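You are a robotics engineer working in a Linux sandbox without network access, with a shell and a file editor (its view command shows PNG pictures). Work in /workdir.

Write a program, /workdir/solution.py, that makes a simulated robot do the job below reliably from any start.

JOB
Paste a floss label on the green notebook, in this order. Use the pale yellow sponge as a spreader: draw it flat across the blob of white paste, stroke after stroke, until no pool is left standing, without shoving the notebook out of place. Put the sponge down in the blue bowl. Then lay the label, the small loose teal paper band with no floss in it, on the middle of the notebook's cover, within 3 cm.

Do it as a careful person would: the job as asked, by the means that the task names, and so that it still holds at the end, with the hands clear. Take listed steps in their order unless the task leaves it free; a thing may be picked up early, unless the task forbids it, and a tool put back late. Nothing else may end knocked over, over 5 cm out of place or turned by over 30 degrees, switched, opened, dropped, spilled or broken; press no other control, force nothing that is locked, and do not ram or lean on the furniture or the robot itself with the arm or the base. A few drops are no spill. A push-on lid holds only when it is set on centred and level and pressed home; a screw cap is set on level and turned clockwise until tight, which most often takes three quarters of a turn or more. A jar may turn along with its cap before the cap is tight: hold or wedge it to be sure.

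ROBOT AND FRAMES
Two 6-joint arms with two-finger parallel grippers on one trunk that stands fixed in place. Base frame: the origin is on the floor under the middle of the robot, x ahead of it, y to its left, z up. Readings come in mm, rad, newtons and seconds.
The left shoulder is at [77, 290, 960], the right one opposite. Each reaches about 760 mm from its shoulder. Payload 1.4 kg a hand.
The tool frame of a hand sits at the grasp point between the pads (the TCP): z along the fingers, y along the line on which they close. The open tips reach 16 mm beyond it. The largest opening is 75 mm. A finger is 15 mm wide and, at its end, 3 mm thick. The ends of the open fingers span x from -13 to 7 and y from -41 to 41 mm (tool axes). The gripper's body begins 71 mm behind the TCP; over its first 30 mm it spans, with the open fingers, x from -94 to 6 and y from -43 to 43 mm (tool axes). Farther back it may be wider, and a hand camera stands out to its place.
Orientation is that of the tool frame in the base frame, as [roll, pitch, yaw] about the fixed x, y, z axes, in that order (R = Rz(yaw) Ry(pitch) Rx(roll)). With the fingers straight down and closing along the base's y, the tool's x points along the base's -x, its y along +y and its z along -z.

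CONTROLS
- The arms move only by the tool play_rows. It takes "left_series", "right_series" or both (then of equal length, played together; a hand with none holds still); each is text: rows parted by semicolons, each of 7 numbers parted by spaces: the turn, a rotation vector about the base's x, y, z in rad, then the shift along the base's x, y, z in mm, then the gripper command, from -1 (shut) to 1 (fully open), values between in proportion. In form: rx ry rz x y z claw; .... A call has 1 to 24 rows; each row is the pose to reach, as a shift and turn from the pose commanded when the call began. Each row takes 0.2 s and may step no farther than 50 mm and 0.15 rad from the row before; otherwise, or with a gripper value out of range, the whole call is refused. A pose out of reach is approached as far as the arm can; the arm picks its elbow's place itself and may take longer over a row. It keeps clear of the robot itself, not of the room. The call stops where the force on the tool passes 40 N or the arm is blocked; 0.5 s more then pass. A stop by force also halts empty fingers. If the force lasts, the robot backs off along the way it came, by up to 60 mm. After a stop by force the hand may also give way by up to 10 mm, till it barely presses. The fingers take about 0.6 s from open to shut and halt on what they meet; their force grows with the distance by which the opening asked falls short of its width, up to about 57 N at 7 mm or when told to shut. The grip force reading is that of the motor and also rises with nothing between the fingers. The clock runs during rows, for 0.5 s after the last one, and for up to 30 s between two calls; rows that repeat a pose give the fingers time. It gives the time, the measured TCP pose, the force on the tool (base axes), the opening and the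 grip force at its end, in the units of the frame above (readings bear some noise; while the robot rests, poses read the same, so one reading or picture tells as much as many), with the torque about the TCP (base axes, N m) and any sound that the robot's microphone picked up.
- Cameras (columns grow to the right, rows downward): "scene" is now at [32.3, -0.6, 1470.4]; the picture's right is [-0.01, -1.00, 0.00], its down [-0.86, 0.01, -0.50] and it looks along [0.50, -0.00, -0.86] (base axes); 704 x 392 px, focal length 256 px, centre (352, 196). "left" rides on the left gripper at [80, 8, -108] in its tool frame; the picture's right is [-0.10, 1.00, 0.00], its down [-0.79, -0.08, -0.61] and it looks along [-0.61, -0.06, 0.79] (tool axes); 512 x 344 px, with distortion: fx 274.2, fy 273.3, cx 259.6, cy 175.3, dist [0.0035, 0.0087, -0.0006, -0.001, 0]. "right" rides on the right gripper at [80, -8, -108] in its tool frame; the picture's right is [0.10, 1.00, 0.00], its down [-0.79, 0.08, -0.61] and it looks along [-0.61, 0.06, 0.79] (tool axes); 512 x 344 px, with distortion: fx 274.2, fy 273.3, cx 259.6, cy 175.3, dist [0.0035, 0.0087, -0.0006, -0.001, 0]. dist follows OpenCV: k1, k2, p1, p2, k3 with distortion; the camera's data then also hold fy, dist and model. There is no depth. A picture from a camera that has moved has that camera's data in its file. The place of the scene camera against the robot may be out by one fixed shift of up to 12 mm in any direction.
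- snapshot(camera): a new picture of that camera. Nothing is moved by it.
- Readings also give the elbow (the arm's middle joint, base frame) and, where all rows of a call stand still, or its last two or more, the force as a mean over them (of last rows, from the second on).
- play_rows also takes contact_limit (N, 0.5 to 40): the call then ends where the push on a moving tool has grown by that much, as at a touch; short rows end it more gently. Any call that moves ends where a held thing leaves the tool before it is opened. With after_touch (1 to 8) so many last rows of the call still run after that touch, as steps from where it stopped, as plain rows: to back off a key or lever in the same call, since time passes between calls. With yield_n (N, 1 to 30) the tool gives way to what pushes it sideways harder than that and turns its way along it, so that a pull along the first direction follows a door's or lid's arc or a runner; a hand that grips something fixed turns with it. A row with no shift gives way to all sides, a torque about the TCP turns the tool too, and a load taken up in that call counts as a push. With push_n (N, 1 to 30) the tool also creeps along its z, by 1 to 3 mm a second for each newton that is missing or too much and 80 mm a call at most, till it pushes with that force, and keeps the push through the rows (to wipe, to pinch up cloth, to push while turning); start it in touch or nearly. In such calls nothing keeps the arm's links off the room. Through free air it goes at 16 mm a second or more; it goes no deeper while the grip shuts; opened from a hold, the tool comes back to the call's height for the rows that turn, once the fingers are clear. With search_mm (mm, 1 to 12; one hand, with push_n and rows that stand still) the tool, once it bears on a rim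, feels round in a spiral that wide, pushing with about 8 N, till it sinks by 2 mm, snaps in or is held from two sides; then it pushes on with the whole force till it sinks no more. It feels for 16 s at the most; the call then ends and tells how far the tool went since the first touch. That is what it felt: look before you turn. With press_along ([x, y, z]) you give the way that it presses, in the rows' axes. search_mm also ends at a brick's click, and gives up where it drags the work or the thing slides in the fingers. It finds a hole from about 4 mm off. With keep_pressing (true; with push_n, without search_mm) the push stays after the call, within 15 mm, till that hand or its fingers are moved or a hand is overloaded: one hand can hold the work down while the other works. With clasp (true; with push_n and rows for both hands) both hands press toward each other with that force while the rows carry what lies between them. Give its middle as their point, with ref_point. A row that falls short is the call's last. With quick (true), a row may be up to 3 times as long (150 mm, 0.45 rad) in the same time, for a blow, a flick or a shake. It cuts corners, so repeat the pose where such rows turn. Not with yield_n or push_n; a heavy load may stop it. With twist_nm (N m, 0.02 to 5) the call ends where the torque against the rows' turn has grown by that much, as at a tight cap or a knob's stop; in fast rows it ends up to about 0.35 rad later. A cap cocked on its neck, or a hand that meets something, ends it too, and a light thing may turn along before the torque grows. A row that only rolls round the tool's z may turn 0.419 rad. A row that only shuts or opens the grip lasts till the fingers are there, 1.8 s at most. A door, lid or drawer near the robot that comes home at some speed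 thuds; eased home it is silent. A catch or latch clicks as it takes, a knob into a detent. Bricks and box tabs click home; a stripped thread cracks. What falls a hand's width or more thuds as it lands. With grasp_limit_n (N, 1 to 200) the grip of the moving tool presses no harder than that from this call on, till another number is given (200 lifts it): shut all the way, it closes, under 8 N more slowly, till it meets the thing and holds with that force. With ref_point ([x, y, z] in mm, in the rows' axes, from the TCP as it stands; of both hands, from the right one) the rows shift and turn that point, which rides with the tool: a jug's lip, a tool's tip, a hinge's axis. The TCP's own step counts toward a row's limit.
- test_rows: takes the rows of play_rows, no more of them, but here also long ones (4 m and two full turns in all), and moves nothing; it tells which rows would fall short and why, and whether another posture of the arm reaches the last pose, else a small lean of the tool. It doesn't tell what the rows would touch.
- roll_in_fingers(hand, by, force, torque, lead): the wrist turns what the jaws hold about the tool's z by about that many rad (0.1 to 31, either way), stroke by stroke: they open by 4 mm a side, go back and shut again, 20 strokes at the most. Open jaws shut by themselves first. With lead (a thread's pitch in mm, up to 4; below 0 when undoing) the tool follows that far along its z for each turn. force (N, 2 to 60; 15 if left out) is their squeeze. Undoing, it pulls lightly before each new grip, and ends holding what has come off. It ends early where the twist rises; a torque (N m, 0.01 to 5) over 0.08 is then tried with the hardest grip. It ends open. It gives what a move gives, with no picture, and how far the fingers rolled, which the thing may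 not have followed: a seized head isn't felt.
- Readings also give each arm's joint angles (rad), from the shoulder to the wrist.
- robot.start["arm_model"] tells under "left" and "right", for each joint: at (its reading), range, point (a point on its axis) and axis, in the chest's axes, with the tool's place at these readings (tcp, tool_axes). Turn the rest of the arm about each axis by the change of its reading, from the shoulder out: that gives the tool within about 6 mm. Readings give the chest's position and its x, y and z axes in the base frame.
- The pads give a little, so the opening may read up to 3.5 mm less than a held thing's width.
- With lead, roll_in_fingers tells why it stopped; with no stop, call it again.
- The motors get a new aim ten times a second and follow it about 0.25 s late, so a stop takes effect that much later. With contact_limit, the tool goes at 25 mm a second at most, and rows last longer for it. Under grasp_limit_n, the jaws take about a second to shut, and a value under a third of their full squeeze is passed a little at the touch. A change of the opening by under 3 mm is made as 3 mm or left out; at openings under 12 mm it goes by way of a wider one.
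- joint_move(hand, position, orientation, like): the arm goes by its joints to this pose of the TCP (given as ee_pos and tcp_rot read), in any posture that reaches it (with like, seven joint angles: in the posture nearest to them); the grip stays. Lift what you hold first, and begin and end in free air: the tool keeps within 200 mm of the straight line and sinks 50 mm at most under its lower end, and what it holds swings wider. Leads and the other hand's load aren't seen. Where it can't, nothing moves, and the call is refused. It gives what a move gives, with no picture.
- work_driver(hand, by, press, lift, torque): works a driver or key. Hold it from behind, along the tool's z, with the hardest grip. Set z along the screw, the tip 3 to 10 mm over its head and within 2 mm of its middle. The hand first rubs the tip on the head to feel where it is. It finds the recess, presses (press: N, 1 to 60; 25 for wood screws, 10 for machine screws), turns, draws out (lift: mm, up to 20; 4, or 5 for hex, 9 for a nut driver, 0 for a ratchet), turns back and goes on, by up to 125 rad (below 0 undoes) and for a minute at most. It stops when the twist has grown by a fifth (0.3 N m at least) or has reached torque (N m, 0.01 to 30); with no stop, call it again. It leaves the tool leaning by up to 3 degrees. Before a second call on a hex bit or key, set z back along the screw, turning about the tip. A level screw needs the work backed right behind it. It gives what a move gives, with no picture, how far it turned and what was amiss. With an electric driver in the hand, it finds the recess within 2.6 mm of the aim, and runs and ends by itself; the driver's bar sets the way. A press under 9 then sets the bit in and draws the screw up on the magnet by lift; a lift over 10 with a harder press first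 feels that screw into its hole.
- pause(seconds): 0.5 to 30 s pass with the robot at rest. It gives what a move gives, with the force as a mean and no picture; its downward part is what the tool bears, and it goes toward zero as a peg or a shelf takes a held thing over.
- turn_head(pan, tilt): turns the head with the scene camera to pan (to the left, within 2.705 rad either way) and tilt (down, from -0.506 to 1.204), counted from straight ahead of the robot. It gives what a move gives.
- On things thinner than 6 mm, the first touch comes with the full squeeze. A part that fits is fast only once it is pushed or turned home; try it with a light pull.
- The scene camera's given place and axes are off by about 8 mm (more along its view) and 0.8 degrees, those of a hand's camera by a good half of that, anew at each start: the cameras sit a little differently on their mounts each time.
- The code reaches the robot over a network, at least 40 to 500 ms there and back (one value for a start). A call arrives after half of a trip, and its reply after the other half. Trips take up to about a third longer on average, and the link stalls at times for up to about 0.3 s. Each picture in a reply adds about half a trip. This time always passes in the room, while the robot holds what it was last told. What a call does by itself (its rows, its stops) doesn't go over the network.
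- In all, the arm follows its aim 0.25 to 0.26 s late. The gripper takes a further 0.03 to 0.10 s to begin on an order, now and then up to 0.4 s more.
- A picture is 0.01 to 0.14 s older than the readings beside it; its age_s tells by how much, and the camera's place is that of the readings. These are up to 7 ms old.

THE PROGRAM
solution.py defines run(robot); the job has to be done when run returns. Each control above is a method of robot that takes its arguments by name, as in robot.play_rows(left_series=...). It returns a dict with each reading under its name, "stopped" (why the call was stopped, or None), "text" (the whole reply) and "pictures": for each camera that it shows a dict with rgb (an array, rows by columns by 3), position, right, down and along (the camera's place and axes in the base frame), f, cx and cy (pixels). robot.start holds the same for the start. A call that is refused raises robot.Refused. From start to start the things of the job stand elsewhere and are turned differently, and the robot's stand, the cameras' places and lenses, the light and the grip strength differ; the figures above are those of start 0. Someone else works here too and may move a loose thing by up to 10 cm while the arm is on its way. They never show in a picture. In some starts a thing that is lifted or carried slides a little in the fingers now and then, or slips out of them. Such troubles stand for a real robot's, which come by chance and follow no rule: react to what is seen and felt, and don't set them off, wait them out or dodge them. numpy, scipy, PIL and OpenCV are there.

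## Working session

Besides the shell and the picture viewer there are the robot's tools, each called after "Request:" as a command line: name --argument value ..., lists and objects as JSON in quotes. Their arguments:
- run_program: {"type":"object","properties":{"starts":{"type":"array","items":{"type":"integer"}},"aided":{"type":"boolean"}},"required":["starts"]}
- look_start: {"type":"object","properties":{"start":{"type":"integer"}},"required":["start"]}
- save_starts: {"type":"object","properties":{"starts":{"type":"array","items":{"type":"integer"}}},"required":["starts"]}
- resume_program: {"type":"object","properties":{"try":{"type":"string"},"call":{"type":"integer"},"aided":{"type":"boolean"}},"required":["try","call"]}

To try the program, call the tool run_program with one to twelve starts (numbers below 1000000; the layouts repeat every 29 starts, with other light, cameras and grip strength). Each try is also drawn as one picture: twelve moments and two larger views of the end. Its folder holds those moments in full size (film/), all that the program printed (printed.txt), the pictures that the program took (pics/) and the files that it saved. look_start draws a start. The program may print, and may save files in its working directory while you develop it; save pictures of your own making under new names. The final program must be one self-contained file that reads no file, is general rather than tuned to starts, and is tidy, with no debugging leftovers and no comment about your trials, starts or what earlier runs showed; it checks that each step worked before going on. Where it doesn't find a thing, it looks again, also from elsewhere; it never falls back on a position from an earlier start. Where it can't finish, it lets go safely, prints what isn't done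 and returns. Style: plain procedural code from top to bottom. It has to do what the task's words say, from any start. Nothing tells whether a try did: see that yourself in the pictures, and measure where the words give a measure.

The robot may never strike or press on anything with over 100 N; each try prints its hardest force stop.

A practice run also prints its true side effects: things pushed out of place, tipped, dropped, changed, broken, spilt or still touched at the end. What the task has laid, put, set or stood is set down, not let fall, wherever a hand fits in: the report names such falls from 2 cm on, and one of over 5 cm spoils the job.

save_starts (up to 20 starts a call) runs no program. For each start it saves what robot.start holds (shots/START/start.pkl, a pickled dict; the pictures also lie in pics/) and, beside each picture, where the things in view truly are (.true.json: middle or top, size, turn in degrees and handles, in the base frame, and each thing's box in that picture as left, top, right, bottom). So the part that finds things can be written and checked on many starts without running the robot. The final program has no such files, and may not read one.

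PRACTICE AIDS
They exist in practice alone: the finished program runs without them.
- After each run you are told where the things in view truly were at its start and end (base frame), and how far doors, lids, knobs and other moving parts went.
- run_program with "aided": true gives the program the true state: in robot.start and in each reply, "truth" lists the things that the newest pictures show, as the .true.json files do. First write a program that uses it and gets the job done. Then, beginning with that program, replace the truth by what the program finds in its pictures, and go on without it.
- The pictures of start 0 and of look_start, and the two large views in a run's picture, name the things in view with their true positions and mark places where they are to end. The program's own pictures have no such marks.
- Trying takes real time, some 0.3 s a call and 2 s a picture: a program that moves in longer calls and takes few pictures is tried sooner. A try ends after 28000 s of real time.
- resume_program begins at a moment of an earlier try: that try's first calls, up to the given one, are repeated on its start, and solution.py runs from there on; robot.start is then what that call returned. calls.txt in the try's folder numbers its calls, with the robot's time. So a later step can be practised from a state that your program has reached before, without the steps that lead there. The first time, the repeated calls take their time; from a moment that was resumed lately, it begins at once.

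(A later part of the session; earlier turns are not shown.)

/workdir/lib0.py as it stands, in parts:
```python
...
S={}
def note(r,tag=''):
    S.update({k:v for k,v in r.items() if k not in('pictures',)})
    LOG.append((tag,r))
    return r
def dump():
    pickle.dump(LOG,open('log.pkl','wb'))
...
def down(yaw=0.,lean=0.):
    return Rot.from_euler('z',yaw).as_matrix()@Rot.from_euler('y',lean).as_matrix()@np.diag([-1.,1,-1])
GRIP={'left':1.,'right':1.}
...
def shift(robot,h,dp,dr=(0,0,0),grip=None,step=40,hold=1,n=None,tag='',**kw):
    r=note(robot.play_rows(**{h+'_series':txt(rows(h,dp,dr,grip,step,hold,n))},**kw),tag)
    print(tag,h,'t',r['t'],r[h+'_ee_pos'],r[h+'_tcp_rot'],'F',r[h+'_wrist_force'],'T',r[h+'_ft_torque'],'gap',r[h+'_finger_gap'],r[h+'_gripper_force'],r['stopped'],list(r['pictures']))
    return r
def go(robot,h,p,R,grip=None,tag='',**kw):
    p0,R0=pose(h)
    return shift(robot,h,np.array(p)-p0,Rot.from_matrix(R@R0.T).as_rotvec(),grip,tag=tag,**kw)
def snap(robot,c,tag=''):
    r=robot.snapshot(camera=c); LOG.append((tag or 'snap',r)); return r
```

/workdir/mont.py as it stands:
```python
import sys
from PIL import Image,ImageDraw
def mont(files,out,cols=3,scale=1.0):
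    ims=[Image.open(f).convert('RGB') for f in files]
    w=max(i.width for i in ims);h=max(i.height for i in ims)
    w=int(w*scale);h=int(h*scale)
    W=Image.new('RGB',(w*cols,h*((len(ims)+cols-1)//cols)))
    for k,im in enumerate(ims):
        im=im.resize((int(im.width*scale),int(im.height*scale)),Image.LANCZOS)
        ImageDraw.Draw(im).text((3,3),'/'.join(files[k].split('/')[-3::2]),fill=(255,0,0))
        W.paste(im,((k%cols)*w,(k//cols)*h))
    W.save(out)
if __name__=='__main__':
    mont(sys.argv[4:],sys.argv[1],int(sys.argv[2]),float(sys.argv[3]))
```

View /tmp/a.png

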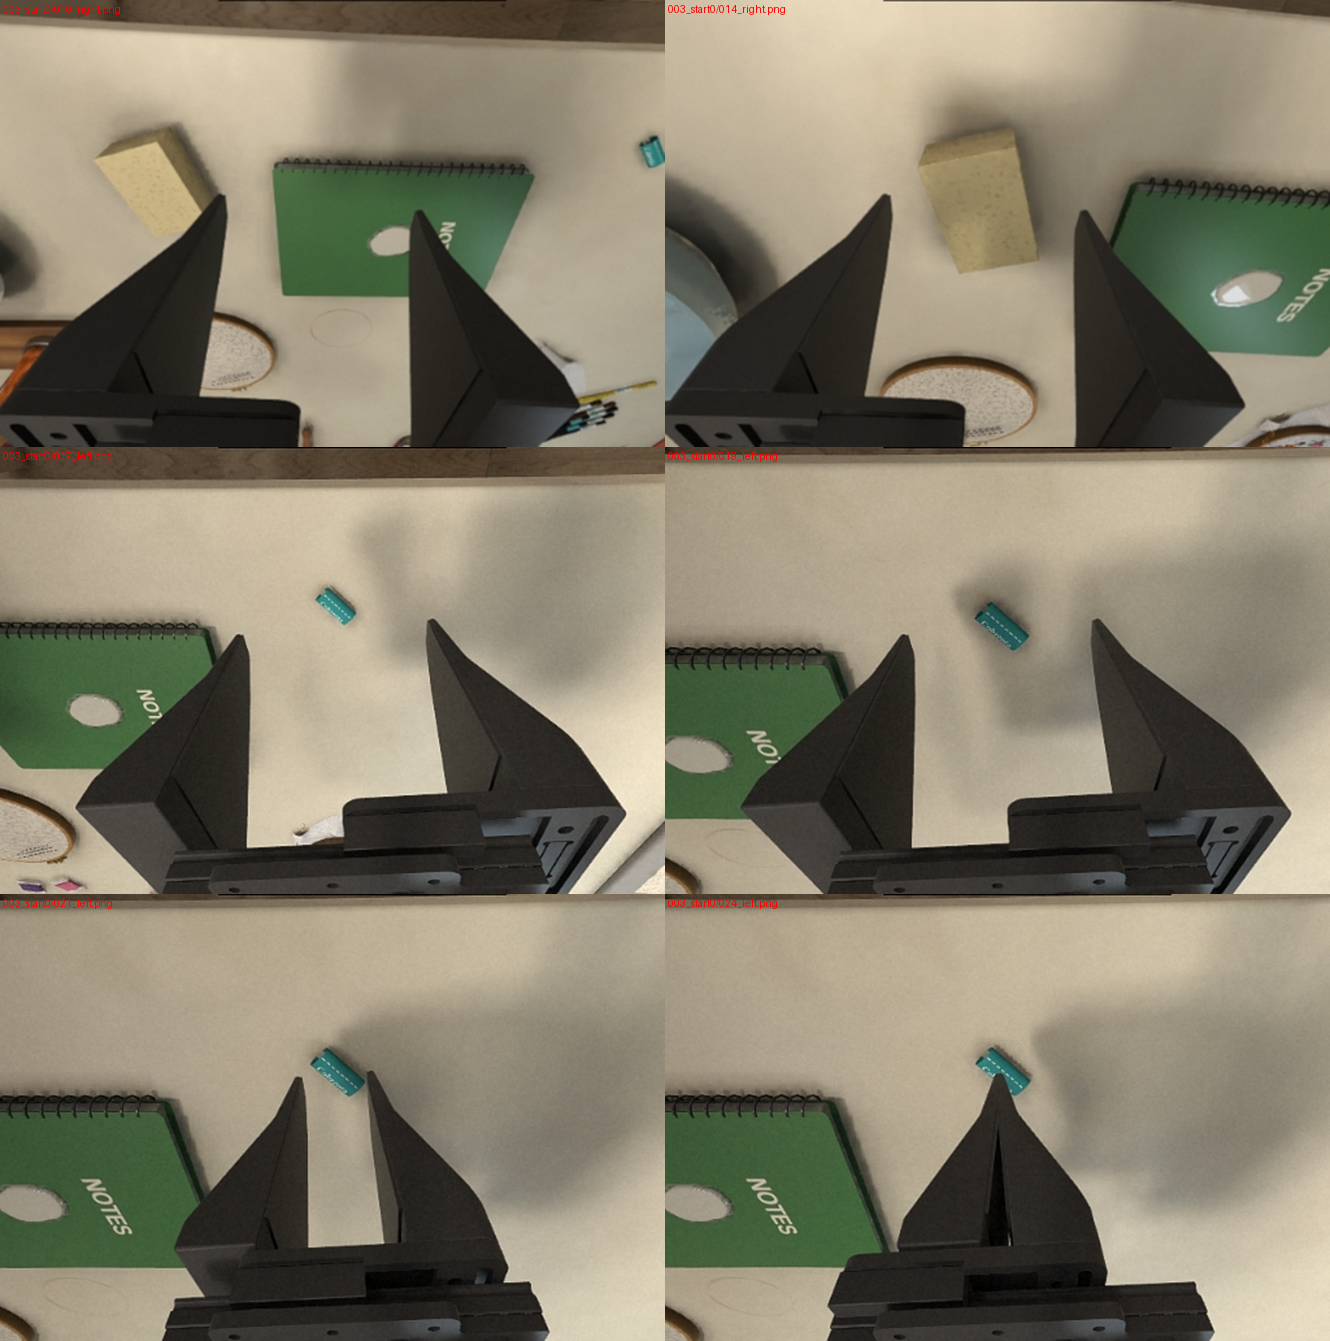

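View /tmp/b.png

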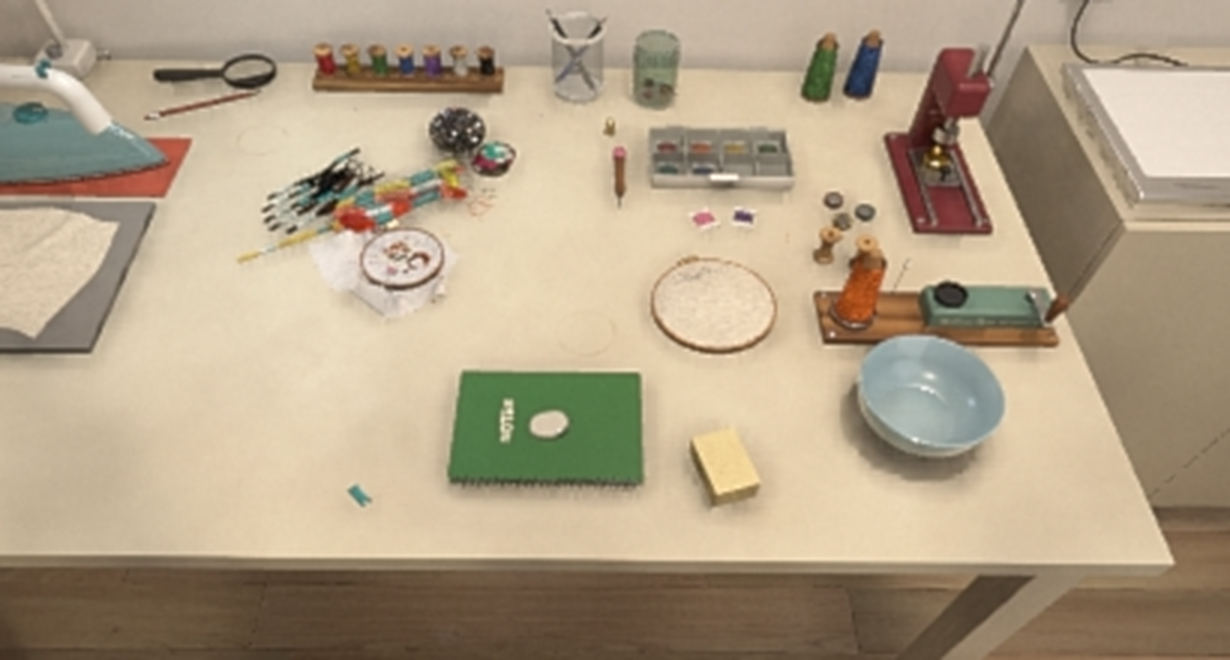

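```bash
cd /workdir; cat > kin.py <<'E'
import numpy as np
from scipy.spatial.transform import Rotation as Rot
J=[0,1,3,4,5,6]
def rv(v): return Rot.from_rotvec(v).as_matrix()
def fk(m,q,chest=np.array([0,0,960.])):
    R=np.eye(3);t=np.zeros(3);ax=[];pt=[]
    for k,j in enumerate(J):
        a=R@np.array(m['axis'][j]);p=R@np.array(m['point'][j])+t
        ax.append(a);pt.append(p)
        D=rv(a/np.linalg.norm(a)*(q[k]-m['at'][j])); R=D@R; t=D@(t-p)+p
    p=R@np.array(m['tcp'])+t
    Jac=np.array([np.r_[np.cross(a,p-c),a] for a,c in zip(ax,pt)]).T
    return p+chest,R@np.array(m['tool_axes']).T,Jac
def ik(m,p,R,q0=None,margin=0.0):
    lo,hi=np.array(m['range'])[J].T; lo=lo+margin; hi=hi-margin
    q=np.array(m['at'])[J] if q0 is None else np.array(q0)
    W=np.array([1,1,1,200,200,200.])
    for it in range(60):
        p1,R1,Jc=fk(m,q)
        e=np.r_[p-p1,Rot.from_matrix(R@R1.T).as_rotvec()]*W
        if np.linalg.norm(e)<0.3: break
        A=Jc*W[:,None]
        dq=np.linalg.solve(A.T@A+100*np.eye(6),A.T@e)
        q=np.clip(q+dq*min(1,0.4/np.abs(dq).max()),lo,hi)
    return q,np.linalg.norm(e)
def down(yaw=0.,lean=0.):
    return rv([0,0,yaw])@rv([0,-lean,0])@np.diag([-1.,1,-1])
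E
python3 - <<'E'
import pickle,numpy as np
from kin import *
st=pickle.load(open('shots/0/start.pkl','rb'));M=st['arm_model']
print(down(0,0.5))
L=pickle.load(open('runs/003_start0/log.pkl','rb'))
for t,r in L:
    if 'right_ee_pos' in r:
        for h in('left','right'):
            p,R,_=fk(M[h],np.array(r[h+'_joint angles'])[J]); print(t,h,np.round(p-r[h+'_ee_pos'],1),np.round(Rot.from_matrix(R@Rot.from_euler('xyz',r[h+'_tcp_rot']).as_matrix().T).as_rotvec(),3))
for lean in (0,10,20,25,30,35,40,45):
    out=[]
    for z in (780,800,850,900,950):
        ok=[r for r in range(150,720,10) if ik(M['right'],np.array([60+r,-300,z]),down(0,np.radians(lean)),margin=0.03)[1]<0.5]
        out.append((z,ok[0],ok[-1]))
    print(lean,out)
E
```

```text
[[-0.87758256  0.          0.47942554]
 [ 0.          1.          0.        ]
 [-0.47942554  0.         -0.87758256]]
start left [ 0.   0.1 -0. ] [-0. -0. -0.]
start right [ 0.  -0.   0.1] [-0.    -0.003 -0.   ]
parkL left [0.2 0.1 0.1] [-0.001 -0.    -0.002]
parkL right [-0.3 -0.3  0.1] [-0.002 -0.001 -0.   ]
parkR left [ 0.1 -0.   0.1] [-0.001 -0.    -0.002]
parkR right [ 0.4  0.1 -0.2] [-0.     0.001  0.002]
head left [0.4 0.2 0.4] [ 0.001 -0.002 -0.002]
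head right [ 0.1  0.  -0.3] [-0.     0.001 -0.   ]
nb1 left [0.3 0.1 0.2] [ 0.001 -0.002 -0.001]
nb1 right [-0.5  0.1  0.5] [-0.001  0.     0.001]
nb2 left [0.3 0.1 0.2] [-0.001 -0.001 -0.002]
nb2 right [-0.1 -0.1  0.3] [ 0.002  0.    -0.   ]
nb3 left [-0.  -0.2  0.2] [-0.002  0.    -0.002]
nb3 right [-0.2 -0.2  0.2] [-0.     0.    -0.001]
sp1 left [0.3 0.1 0.5] [-0.001 -0.001 -0.002]
sp1 right [-0.5  0.3 -0.3] [-0.001  0.001 -0.   ]
lb1 left [ 0.1 -0.2  0.1] [-0.    -0.001 -0.001]
lb1 right [-0.7  0.3  0.1] [-0.001  0.001  0.002]
lb2 left [0.5 0.2 0.1] [-0.    -0.002 -0.001]
lb2 right [-0.7  0.3  0. ] [-0.001  0.001 -0.   ]
half left [-0.7  0.  -0.4] [-0.001  0.002  0.001]
half right [-0.6  0.3  0. ] [-0.001  0.001 -0.   ]
shut left [ 0.2  0.3 -0.1] [ 0.001 -0.001  0.001]
shut right [-0.6  0.3 -0.1] [-0.001  0.001 -0.   ]
0 [(780, 150, 480), (800, 150, 480), (850, 150, 470), (900, 150, 450), (950, 150, 410)]
10 [(780, 150, 530), (800, 150, 520), (850, 150, 510), (900, 150, 500), (950, 150, 470)]
20 [(780, 150, 570), (800, 150, 570), (850, 150, 560), (900, 150, 540), (950, 150, 520)]
25 [(780, 160, 590), (800, 150, 590), (850, 150, 580), (900, 150, 560), (950, 150, 540)]
30 [(780, 180, 610), (800, 170, 610), (850, 150, 600), (900, 150, 590), (950, 150, 560)]
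35 [(780, 210, 630), (800, 190, 630), (850, 150, 620), (900, 150, 610), (950, 150, 590)]
40 [(780, 230, 650), (800, 220, 650), (850, 150, 640), (900, 150, 630), (950, 150, 610)]
45 [(780, 250, 670), (800, 250, 670), (850, 180, 660), (900, 150, 650), (950, 150, 630)]
```

```bash
cd /workdir; python3 - <<'E'
s=open('lib0.py').read()
s=s.replace("Rot.from_euler('y',lean)","Rot.from_euler('y',-lean)")
s+='''
def go2(robot,h,p,R,tag='',**kw):
    go(robot,h,p,R,tag=tag,**kw); return go(robot,h,p,R,tag=tag+'+')
def wrap(a,per=np.pi): return (a+per/2)%per-per/2
SH={'left':np.array([60,300.]),'right':np.array([60,-300.])}
def az(h,p): d=np.array(p[:2])-SH[h]; return np.arctan2(d[1],d[0])
def truth(r): return {t['name']:t for t in r['truth'] if 'centre' in t}
'''
open('lib0.py','w').write(s)
E
cat lib0.py > solution.py; cat >> solution.py <<'E'
def run(robot):
    note(robot.start,'start')
    T=truth(robot.start)
    nb=np.array(T['pattern notebook']['centre']);sp=np.array(T['dabbing sponge']['centre'])
    c=np.array(T['dabbing sponge']['corners']); e=[c[1]-c[0],c[2]-c[1]]; e=max(e,key=np.linalg.norm)
    a=az('right',sp); yaw=a+wrap(np.arctan2(e[1],e[0])-a)
    L=np.radians(35)
    go2(robot,'left',[400,200,880],down(az('left',nb)-0.3,0.3),tag='watch')
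    R=down(yaw,L)
    go2(robot,'right',sp+[0,0,80],R,tag='above'); snap(robot,'right')
    go2(robot,'right',sp+[0,0,30],R,tag='above2'); snap(robot,'right')
    r=shift(robot,'right',[0,0,-45],step=5,contact_limit=5,tag='touch'); print(r['text']); snap(robot,'right')
    r=shift(robot,'right',[0,0,10],step=5,tag='rise')
    r=shift(robot,'right',[0,0,0],grip=-1,hold=4,grasp_limit_n=15,tag='grip'); print(r['text']); snap(robot,'right')
    z0=S['right_ee_pos'][2]
    shift(robot,'right',[0,0,60],tag='lift'); snap(robot,'right')
    a=az('right',nb); R=down(a,L); t=np.array([-np.sin(a),np.cos(a),0]); u=np.array([np.cos(a),np.sin(a),0])
    p=nb-t*50; p[2]=z0+13+25
    go2(robot,'right',p,R,tag='overnb'); snap(robot,'right'); snap(robot,'left')
    r=shift(robot,'right',[0,0,-40],step=4,contact_limit=3,tag='touch'); print(r['text']); snap(robot,'left')
    for i in range(4):
        r=shift(robot,'right',t*25,step=8,tag='stroke'); print(truth(snap(robot,'left')).get('pattern notebook'))
    shift(robot,'right',[0,0,60],tag='lift'); snap(robot,'right'); snap(robot,'left')
    shift(robot,'right',-u*100-t*60,tag='back'); snap(robot,'right'); snap(robot,'left');snap(robot,'scene')
    dump()
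E
```

```text
(no output)
```

Request:
run_program --starts '[0]' --aided true

```text
start 0: the program ran to its end; ended at 47 s after 36 calls; force stops 0; side effects: sponge is still touched; picture: runs/004_start0/film.png
truly, at the start (base frame, mm): dabbing sponge middle [485.0, -141.0, 774.0]; water bowl top [563.0, -369.0, 765.0], turned 86.0 degrees; pattern notebook middle [540.0, 50.0, 766.0], turned 0.0 degrees; water bowl middle [563.0, -369.0, 788.0], turned 86.0 degrees
truly, at the end (base frame, mm): dabbing sponge middle [472.0, -14.0, 867.0]; empty skein band middle [451.0, 246.0, 763.0], turned 25.0 degrees; pattern notebook middle [540.0, 50.0, 766.0], turned 0.0 degrees; practice hoop middle [740.0, -148.0, 765.0], turned -70.0 degrees; water bowl middle [563.0, -369.0, 788.0], turned 86.0 degrees; floss cone middle [715.0, -320.0, 824.0], turned -90.0 degrees; linen cloth middle [786.0, 284.0, 764.0], its own corners [[738.0, 260.0, 788.0], [748.0, 189.0, 762.0], [857.0, 205.0, 761.0], [841.0, 383.0, 760.0]], 95% lying open; tiger embroidery hoop middle [814.0, 251.0, 767.0], turned -90.0 degrees
truly, parts that move: winder chuck turns from 0 (shut) to 360 (open) degrees: 0 at the start, 0 to 0 on the way, 0 at the end; winder crank turns from 0 (shut) to 360 (open) degrees: 0 at the start, 0 to 0 on the way, 0 at the end; hoop thumb screw turns from -360 (shut) to 360 (open) degrees: -0 at the start, -0 to -0 on the way, -0 at the end
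3, 0.0, 0.1] T [0.01, -0.04, -0.01] gap 22.3 8.9 stopped in row 2 (right hand): the force on the tool changed by as much as was asked; the commanded pose now lies on the row's line, as far along as the tool got []
t: 30.8
left_ee_pos: [398.7, 200.1, 879.1]
left_tcp_rot: [3.141, 0.295, 2.361]
left_wrist_force: [0.7, -0.1, -0.5]
left_ft_torque: [0.01, 0.04, 0.0]
left_finger_gap: 75.0
left_gripper_force: 0.1
left_joint angles: [0.278, 0.281, 0.0, 1.901, 0.698, 1.431, -0.483]
left_elbow: [150.0, 273.8, 1213.8]
right_ee_pos: [571.0, 8.9, 822.5]
right_tcp_rot: [-3.138, 0.611, -2.508]
right_wrist_force: [0.3, 0.0, 0.1]
right_ft_torque: [0.01, -0.04, -0.01]
right_finger_gap: 22.3
right_gripper_force: 8.9
right_joint angles: [0.536, 1.042, 0.0, 0.962, 0.529, 1.518, -0.08]
right_elbow: [273.0, -172.9, 1093.2]
right joints allow a turn about the tool's z of: [2.094, -1.92]
chest position: [0.1, -0.1, 960.1]
chest axes: [[1.0, 0.0, 0.0], [0.0, 1.0, 0.0], [0.0, 0.0, 1.0]]
head pan, tilt: [-0.009, 1.042]
stopped in row 2 (right hand): the force on the tool changed by as much as was asked; the commanded pose now lies on the row's line, as far along as the tool got
stroke right t 33.2 [556.1, 28.7, 820.3] [-3.141, 0.606, -2.503] F [3.9, 1.8, 0.3] T [0.01, 0.03, 0.04] gap 22.3 9.0 None []
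{'name': 'pattern notebook', 'centre': [540.0, 50.0, 766.0], 'size': [155.0, 210.0, 13.0], 'yaw': 0.0, 'tilt': 0, 'foot_top_z': [760.0, 773.0]}
stroke right t 35.8 [541.6, 48.4, 819.6] [3.142, 0.602, -2.503] F [7.7, 4.5, -0.7] T [-0.01, 0.03, 0.09] gap 22.3 9.4 None []
{'name': 'pattern notebook', 'centre': [540.0, 50.0, 766.0], 'size': [155.0, 210.0, 13.0], 'yaw': 0.0, 'tilt': 0, 'foot_top_z': [760.0, 773.0]}
stroke right t 38.2 [525.9, 68.6, 818.5] [3.142, 0.602, -2.503] F [4.0, 1.8, -0.4] T [-0.02, 0.06, 0.06] gap 22.3 8.9 None []
{'name': 'pattern notebook', 'centre': [540.0, 50.0, 766.0], 'size': [155.0, 210.0, 13.0], 'yaw': 0.0, 'tilt': 0, 'foot_top_z': [760.0, 773.0]}
stroke right t 40.6 [512.0, 89.3, 822.9] [-3.142, 0.611, -2.503] F [-3.4, -3.1, -0.2] T [0.06, 0.0, 0.06] gap 22.3 9.0 None []
{'name': 'pattern notebook', 'centre': [540.0, 50.0, 766.0], 'size': [155.0, 210.0, 13.0], 'yaw': 0.0, 'tilt': 0, 'foot_top_z': [760.0, 773.0]}
lift right t 42.7 [510.3, 86.8, 869.6] [-3.14, 0.588, -2.501] F [-2.0, -2.2, -3.8] T [0.07, -0.05, 0.06] gap 22.3 8.9 None []
back right t 45.6 [467.4, -16.9, 878.5] [-3.135, 0.598, -2.51] F [4.6, 3.3, 0.0] T [-0.04, -0.01, -0.03] gap 22.3 8.9 None []
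```

```bash
cd /workdir; R=runs/004_start0; grep -E '^[a-z0-9+]+ (left|right) t' $R/printed.txt | head -16| cut -c1-220; ls $R/pics/*.png | tr '\n' ' '; python3 mont.py /tmp/a.png 3 1 $(ls $R/pics/*.png | tail -n +4 | head -12)
```

```text
watch left t 2.4 [399.8, 199.7, 881.8] [3.135, 0.307, 2.36] F [-1.1, 0.3, 1.8] T [0.04, 0.04, 0.01] gap 75.0 0.1 None []
watch+ left t 3.7 [398.4, 200.3, 878.9] [3.142, 0.295, 2.363] F [-2.2, -0.5, -0.7] T [0.06, -0.02, 0.01] gap 75.0 0.1 None []
above right t 7.0 [482.9, -142.6, 854.6] [3.14, 0.608, -2.822] F [-4.4, -1.6, 0.1] T [-0.03, 0.05, -0.03] gap 75.0 0.0 None []
above+ right t 8.2 [485.4, -141.3, 854.3] [3.14, 0.609, -2.821] F [-4.3, -2.2, 1.0] T [-0.04, 0.04, 0.01] gap 75.0 0.1 None []
above2 right t 10.3 [489.5, -139.4, 809.6] [-3.141, 0.626, -2.826] F [0.9, -0.1, 2.2] T [0.0, 0.03, 0.01] gap 75.0 0.0 None []
above2+ right t 11.5 [485.2, -140.7, 802.6] [3.141, 0.614, -2.826] F [0.3, -0.1, 1.6] T [0.0, 0.07, 0.02] gap 75.0 0.1 None []
touch right t 14.5 [485.2, -140.6, 777.6] [3.141, 0.618, -2.826] F [0.4, -0.2, 0.3] T [0.0, -0.04, 0.03] gap 75.0 0.0 stopped in row 7 (right hand): the force on the tool changed by as much as was asked; the commanded po
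rise right t 16.6 [478.4, -143.0, 779.1] [-3.138, 0.581, -2.822] F [0.8, 0.3, -3.1] T [0.07, -0.06, 0.03] gap 75.0 0.1 None []
grip right t 22.5 [481.0, -141.7, 783.8] [-3.138, 0.595, -2.828] F [1.6, 0.7, -0.7] T [-0.03, 0.01, -0.04] gap 22.3 9.5 None []
lift right t 24.5 [480.1, -143.6, 840.1] [-3.138, 0.592, -2.829] F [0.4, 0.4, -2.1] T [0.0, -0.05, 0.03] gap 22.3 8.3 None []
overnb right t 27.1 [574.0, 9.8, 834.0] [-3.14, 0.63, -2.522] F [-7.2, -5.2, -0.3] T [0.02, -0.03, -0.06] gap 22.3 8.3 None []
overnb+ right t 28.4 [570.5, 9.9, 823.3] [-3.138, 0.611, -2.506] F [-4.0, -3.4, 0.7] T [0.0, -0.05, -0.07] gap 22.3 8.9 None []
touch right t 30.8 [571.0, 8.9, 822.5] [-3.138, 0.611, -2.508] F [0.3, 0.0, 0.1] T [0.01, -0.04, -0.01] gap 22.3 8.9 stopped in row 2 (right hand): the force on the tool changed by as much as was asked; the commanded pos
stroke right t 33.2 [556.1, 28.7, 820.3] [-3.141, 0.606, -2.503] F [3.9, 1.8, 0.3] T [0.01, 0.03, 0.04] gap 22.3 9.0 None []
stroke right t 35.8 [541.6, 48.4, 819.6] [3.142, 0.602, -2.503] F [7.7, 4.5, -0.7] T [-0.01, 0.03, 0.09] gap 22.3 9.4 None []
stroke right t 38.2 [525.9, 68.6, 818.5] [3.142, 0.602, -2.503] F [4.0, 1.8, -0.4] T [-0.02, 0.06, 0.06] gap 22.3 8.9 None []
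runs/004_start0/pics/000_left.png runs/004_start0/pics/000_right.png runs/004_start0/pics/000_scene.png runs/004_start0/pics/006_right.png runs/004_start0/pics/009_right.png runs/004_start0/pics/012_right.png runs/004_start0/pics/016_right.png runs/004_start0/pics/018_right.png runs/004_start0/pics/022_right.png runs/004_start0/pics/023_left.png runs/004_start0/pics/025_left.png runs/004_start0/pics/027_left.png runs/004_start0/pics/030_left.png runs/004_start0/pics/032_left.png runs/004_start0/pics/035_left.png runs/004_start0/pics/037_right.png runs/004_start0/pics/038_left.png runs/004_start0/pics/040_right.png runs/004_start0/pics/042_left.png runs/004_start0/pics/043_scene.png 
```

View /tmp/a.png

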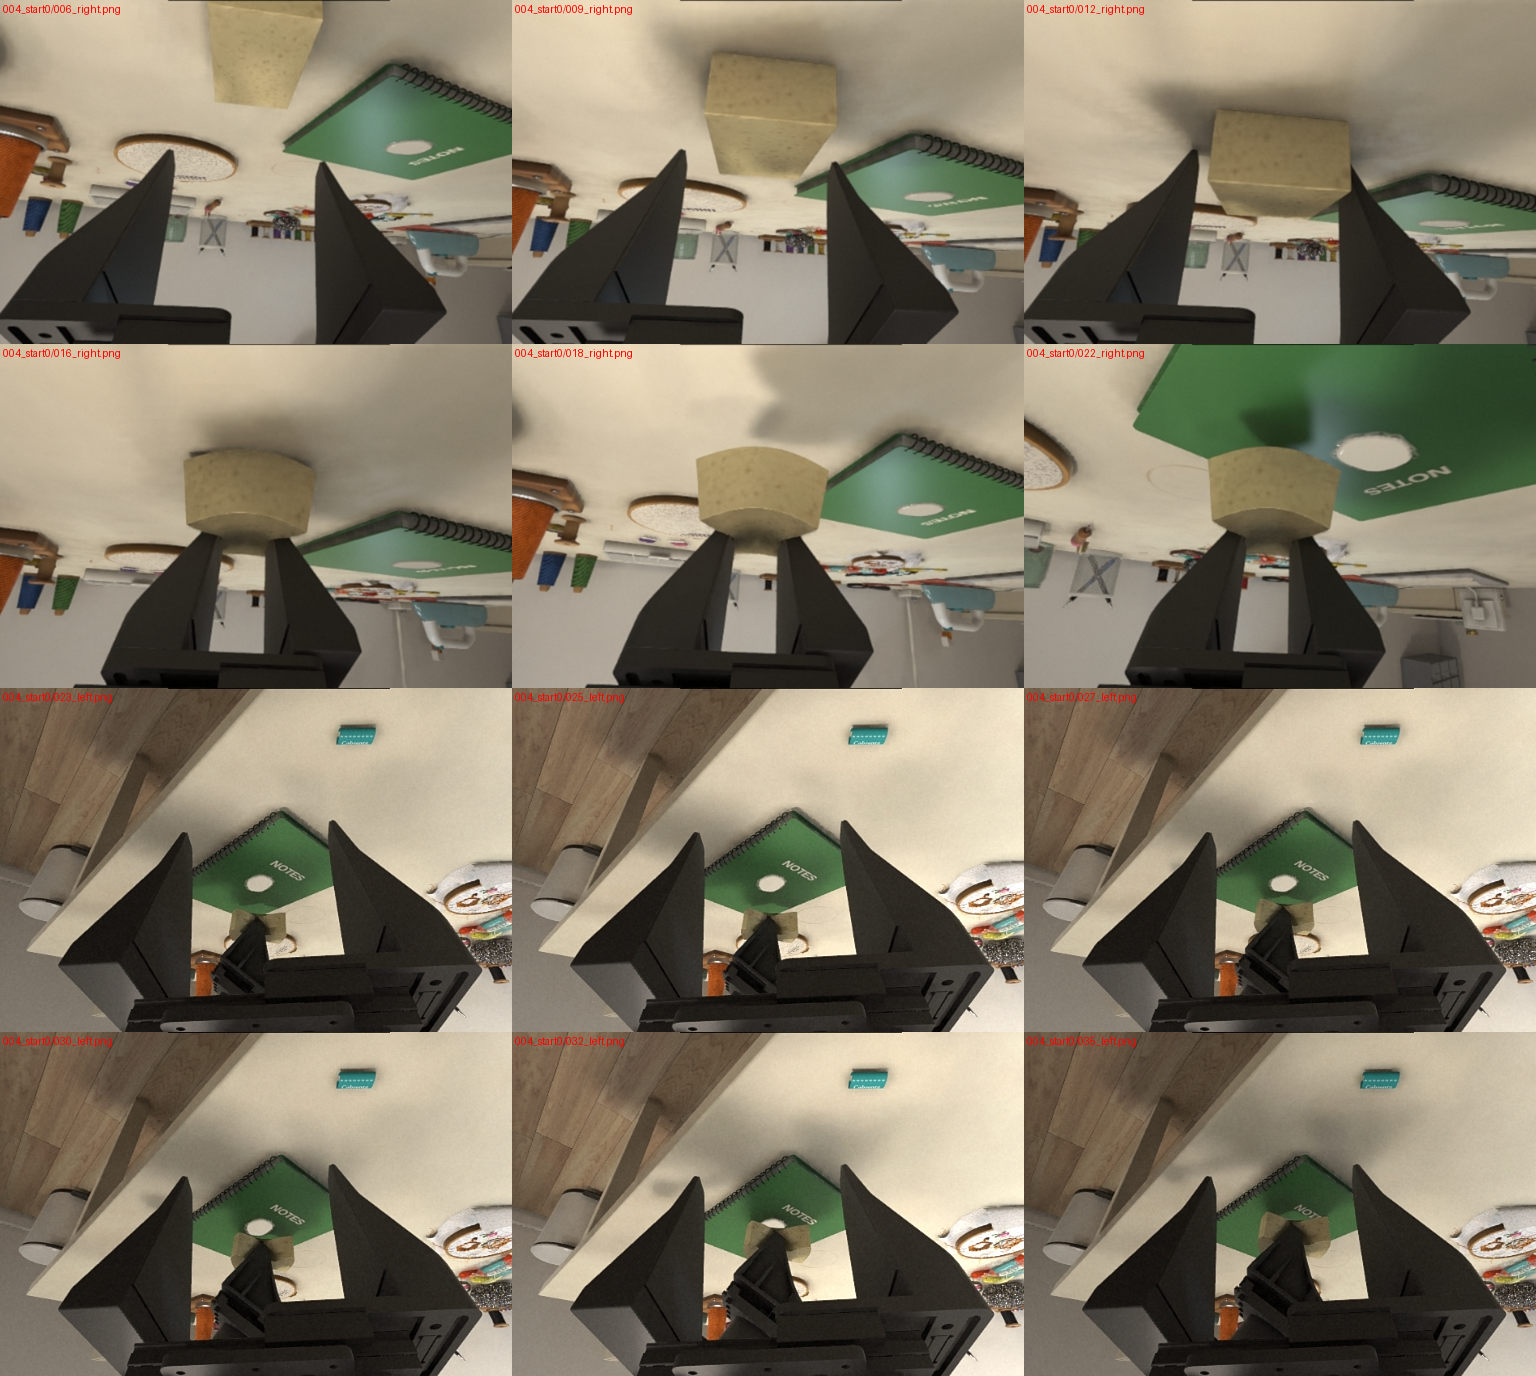

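```bash
cd /workdir; cat lib0.py > solution.py; cat >> solution.py <<'E'
def run(robot):
    note(robot.start,'start')
    h='right'
    L=np.radians(35)
    p=np.array([520,-190,840.]); a=az(h,p); R=down(a,L)
    p=np.array([600,-170,840.]); a=az(h,p); R=down(a,L)
    r=note(robot.joint_move(hand=h,position=list(p),orientation=list(Rot.from_matrix(R).as_euler('xyz'))),'jm'); print(r['text'])
    C=[(p.copy(),R)]
    def mv(d,**kw):
        p[:]+=d
        r=shift(robot,h,d,tag='cmd %s'%np.round(p,1),**kw); r['cmd']=(p.copy(),R)
    def pa(s):
        r=note(robot.pause(seconds=s),'pause'); r['cmd']=(p.copy(),R); print('pause',r['t'],r[h+'_ee_pos'],r[h+'_wrist_force'])
    pa(1);pa(3);pa(5)
    for i in range(4): mv([0,0,5])
    pa(3)
    for i in range(6): mv([0,0,-5])
    pa(3)
    for d in ([0,20,0],[0,20,0],[0,-20,0],[0,-20,0],[-20,0,0],[-20,0,0],[20,0,0],[20,0,0],[0,0,40],[0,0,-40]): mv(d)
    for i in range(16): mv([0,0,-5])
    pa(3)
    for i in range(10): mv([0,0,5])
    dump()
E
```

```text
(no output)
```

Request:
run_program --starts '[0]'

```text
start 0: the program ran to its end; ended at 85 s after 53 calls; force stops 0; side effects: none; picture: runs/005_start0/film.png
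truly, at the start (base frame, mm): dabbing sponge middle [485.0, -141.0, 774.0]; water bowl top [563.0, -369.0, 765.0], turned 86.0 degrees; pattern notebook middle [540.0, 50.0, 766.0], turned 0.0 degrees; water bowl middle [563.0, -369.0, 788.0], turned 86.0 degrees
truly, at the end (base frame, mm): dabbing sponge middle [485.0, -141.0, 774.0]; water bowl top [563.0, -369.0, 765.0], turned 86.0 degrees; pattern notebook middle [540.0, 50.0, 766.0], turned 0.0 degrees; practice hoop middle [740.0, -148.0, 765.0], turned -70.0 degrees; floss cone middle [715.0, -320.0, 824.0], turned -90.0 degrees; water bowl middle [563.0, -369.0, 788.0], turned 86.0 degrees; empty spool middle [830.0, -305.0, 780.0], turned -90.0 degrees; empty spool middle [815.0, -350.0, 780.0], turned -90.0 degrees; floss bobbin middle [900.0, -150.0, 763.0], turned -65.0 degrees; floss bobbin middle [905.0, -205.0, 763.0], turned -105.0 degrees; button blank middle [895.0, -340.0, 767.0], turned -10.0 degrees; button blank middle [915.0, -375.0, 767.0], turned -50.0 degrees; button blank middle [940.0, -335.0, 767.0], turned -90.0 degrees; bobbin box lid middle [1024.0, -180.0, 784.0], turned to -0.0 degrees (shut 0.0, open 100.0); bobbin box middle [1027.0, -180.0, 773.0], turned -90.0 degrees; punch needle middle [979.0, -34.0, 769.0], turned -90.0 degrees
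truly, parts that move: winder chuck turns from 0 (shut) to 360 (open) degrees: 0 at the start, 0 to 0 on the way, 0 at the end; winder crank turns from 0 (shut) to 360 (open) degrees: 0 at the start, 0 to 0 on the way, 0 at the end; bobbin box lid turns from 0 (shut) to 100 (open) degrees: -0 at the start, -0 to -0 on the way, -0 at the end
87.0] [-3.137, 0.62, -2.906] F [-2.4, -0.4, 1.7] T [-0.02, 0.04, -0.04] gap 75.0 0.1 None []
cmd [ 600. -170.  775.] right t 61.6 [603.0, -168.8, 783.9] [-3.136, 0.625, -2.906] F [-0.4, 1.1, 1.9] T [-0.05, 0.06, -0.02] gap 75.0 0.1 None []
cmd [ 600. -170.  770.] right t 62.9 [603.1, -168.7, 778.1] [-3.136, 0.623, -2.906] F [0.5, 0.3, 1.1] T [-0.03, 0.04, -0.08] gap 75.0 0.0 None []
cmd [ 600. -170.  765.] right t 64.2 [603.0, -168.9, 777.2] [-3.136, 0.623, -2.906] F [-0.4, 0.3, 4.1] T [-0.1, 0.07, -0.06] gap 75.0 0.0 None []
cmd [ 600. -170.  760.] right t 65.5 [603.1, -169.0, 776.9] [-3.136, 0.625, -2.906] F [-2.7, -0.2, 5.2] T [-0.13, 0.1, -0.09] gap 75.0 0.1 None []
cmd [ 600. -170.  755.] right t 66.8 [603.2, -168.8, 776.5] [-3.136, 0.625, -2.906] F [-4.7, -0.7, 8.6] T [-0.24, -0.04, -0.18] gap 75.0 0.0 None []
cmd [ 600. -170.  750.] right t 68.0 [603.2, -168.8, 776.3] [-3.134, 0.625, -2.906] F [-3.3, -0.2, 9.9] T [-0.34, 0.07, -0.22] gap 75.0 0.0 None []
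pause 72.0 [603.2, -168.8, 776.3] [-3.9, 0.4, 10.2]
cmd [ 600. -170.  755.] right t 73.2 [603.2, -168.7, 776.5] [-3.134, 0.625, -2.906] F [-2.5, 0.8, 8.3] T [-0.27, 0.04, -0.14] gap 75.0 0.0 None []
cmd [ 600. -170.  760.] right t 74.5 [603.2, -168.7, 776.8] [-3.134, 0.625, -2.906] F [-0.9, 0.1, 5.7] T [-0.22, -0.02, -0.17] gap 75.0 0.0 None []
cmd [ 600. -170.  765.] right t 75.8 [603.0, -168.8, 777.2] [-3.134, 0.625, -2.906] F [-1.5, 0.2, 4.5] T [-0.17, -0.01, -0.12] gap 75.0 0.1 None []
cmd [ 600. -170.  770.] right t 77.1 [603.0, -168.8, 777.5] [-3.134, 0.625, -2.906] F [0.2, 0.6, 1.9] T [-0.15, -0.04, -0.11] gap 75.0 0.0 None []
cmd [ 600. -170.  775.] right t 78.5 [603.2, -169.0, 777.6] [-3.134, 0.625, -2.906] F [0.8, 1.9, 1.1] T [-0.11, -0.1, -0.11] gap 75.0 0.1 None []
cmd [ 600. -170.  780.] right t 79.7 [603.2, -169.0, 777.9] [-3.134, 0.625, -2.906] F [2.5, 0.4, -1.3] T [-0.06, -0.09, -0.08] gap 75.0 0.0 None []
cmd [ 600. -170.  785.] right t 81.0 [601.5, -169.5, 778.3] [-3.133, 0.618, -2.904] F [0.2, 0.3, -1.6] T [-0.01, -0.09, -0.03] gap 75.0 0.0 None []
cmd [ 600. -170.  790.] right t 82.3 [597.3, -170.6, 778.9] [-3.133, 0.597, -2.904] F [0.8, 0.3, -2.1] T [0.0, -0.06, -0.03] gap 75.0 0.1 None []
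cmd [ 600. -170.  795.] right t 83.6 [596.0, -170.8, 783.2] [-3.133, 0.592, -2.904] F [-0.5, 0.3, -1.5] T [0.0, -0.05, -0.07] gap 75.0 0.1 None []
cmd [ 600. -170.  800.] right t 84.8 [595.9, -170.9, 789.1] [-3.133, 0.593, -2.904] F [-1.0, 0.9, -2.2] T [-0.04, -0.03, 0.0] gap 75.0 0.0 None []
```

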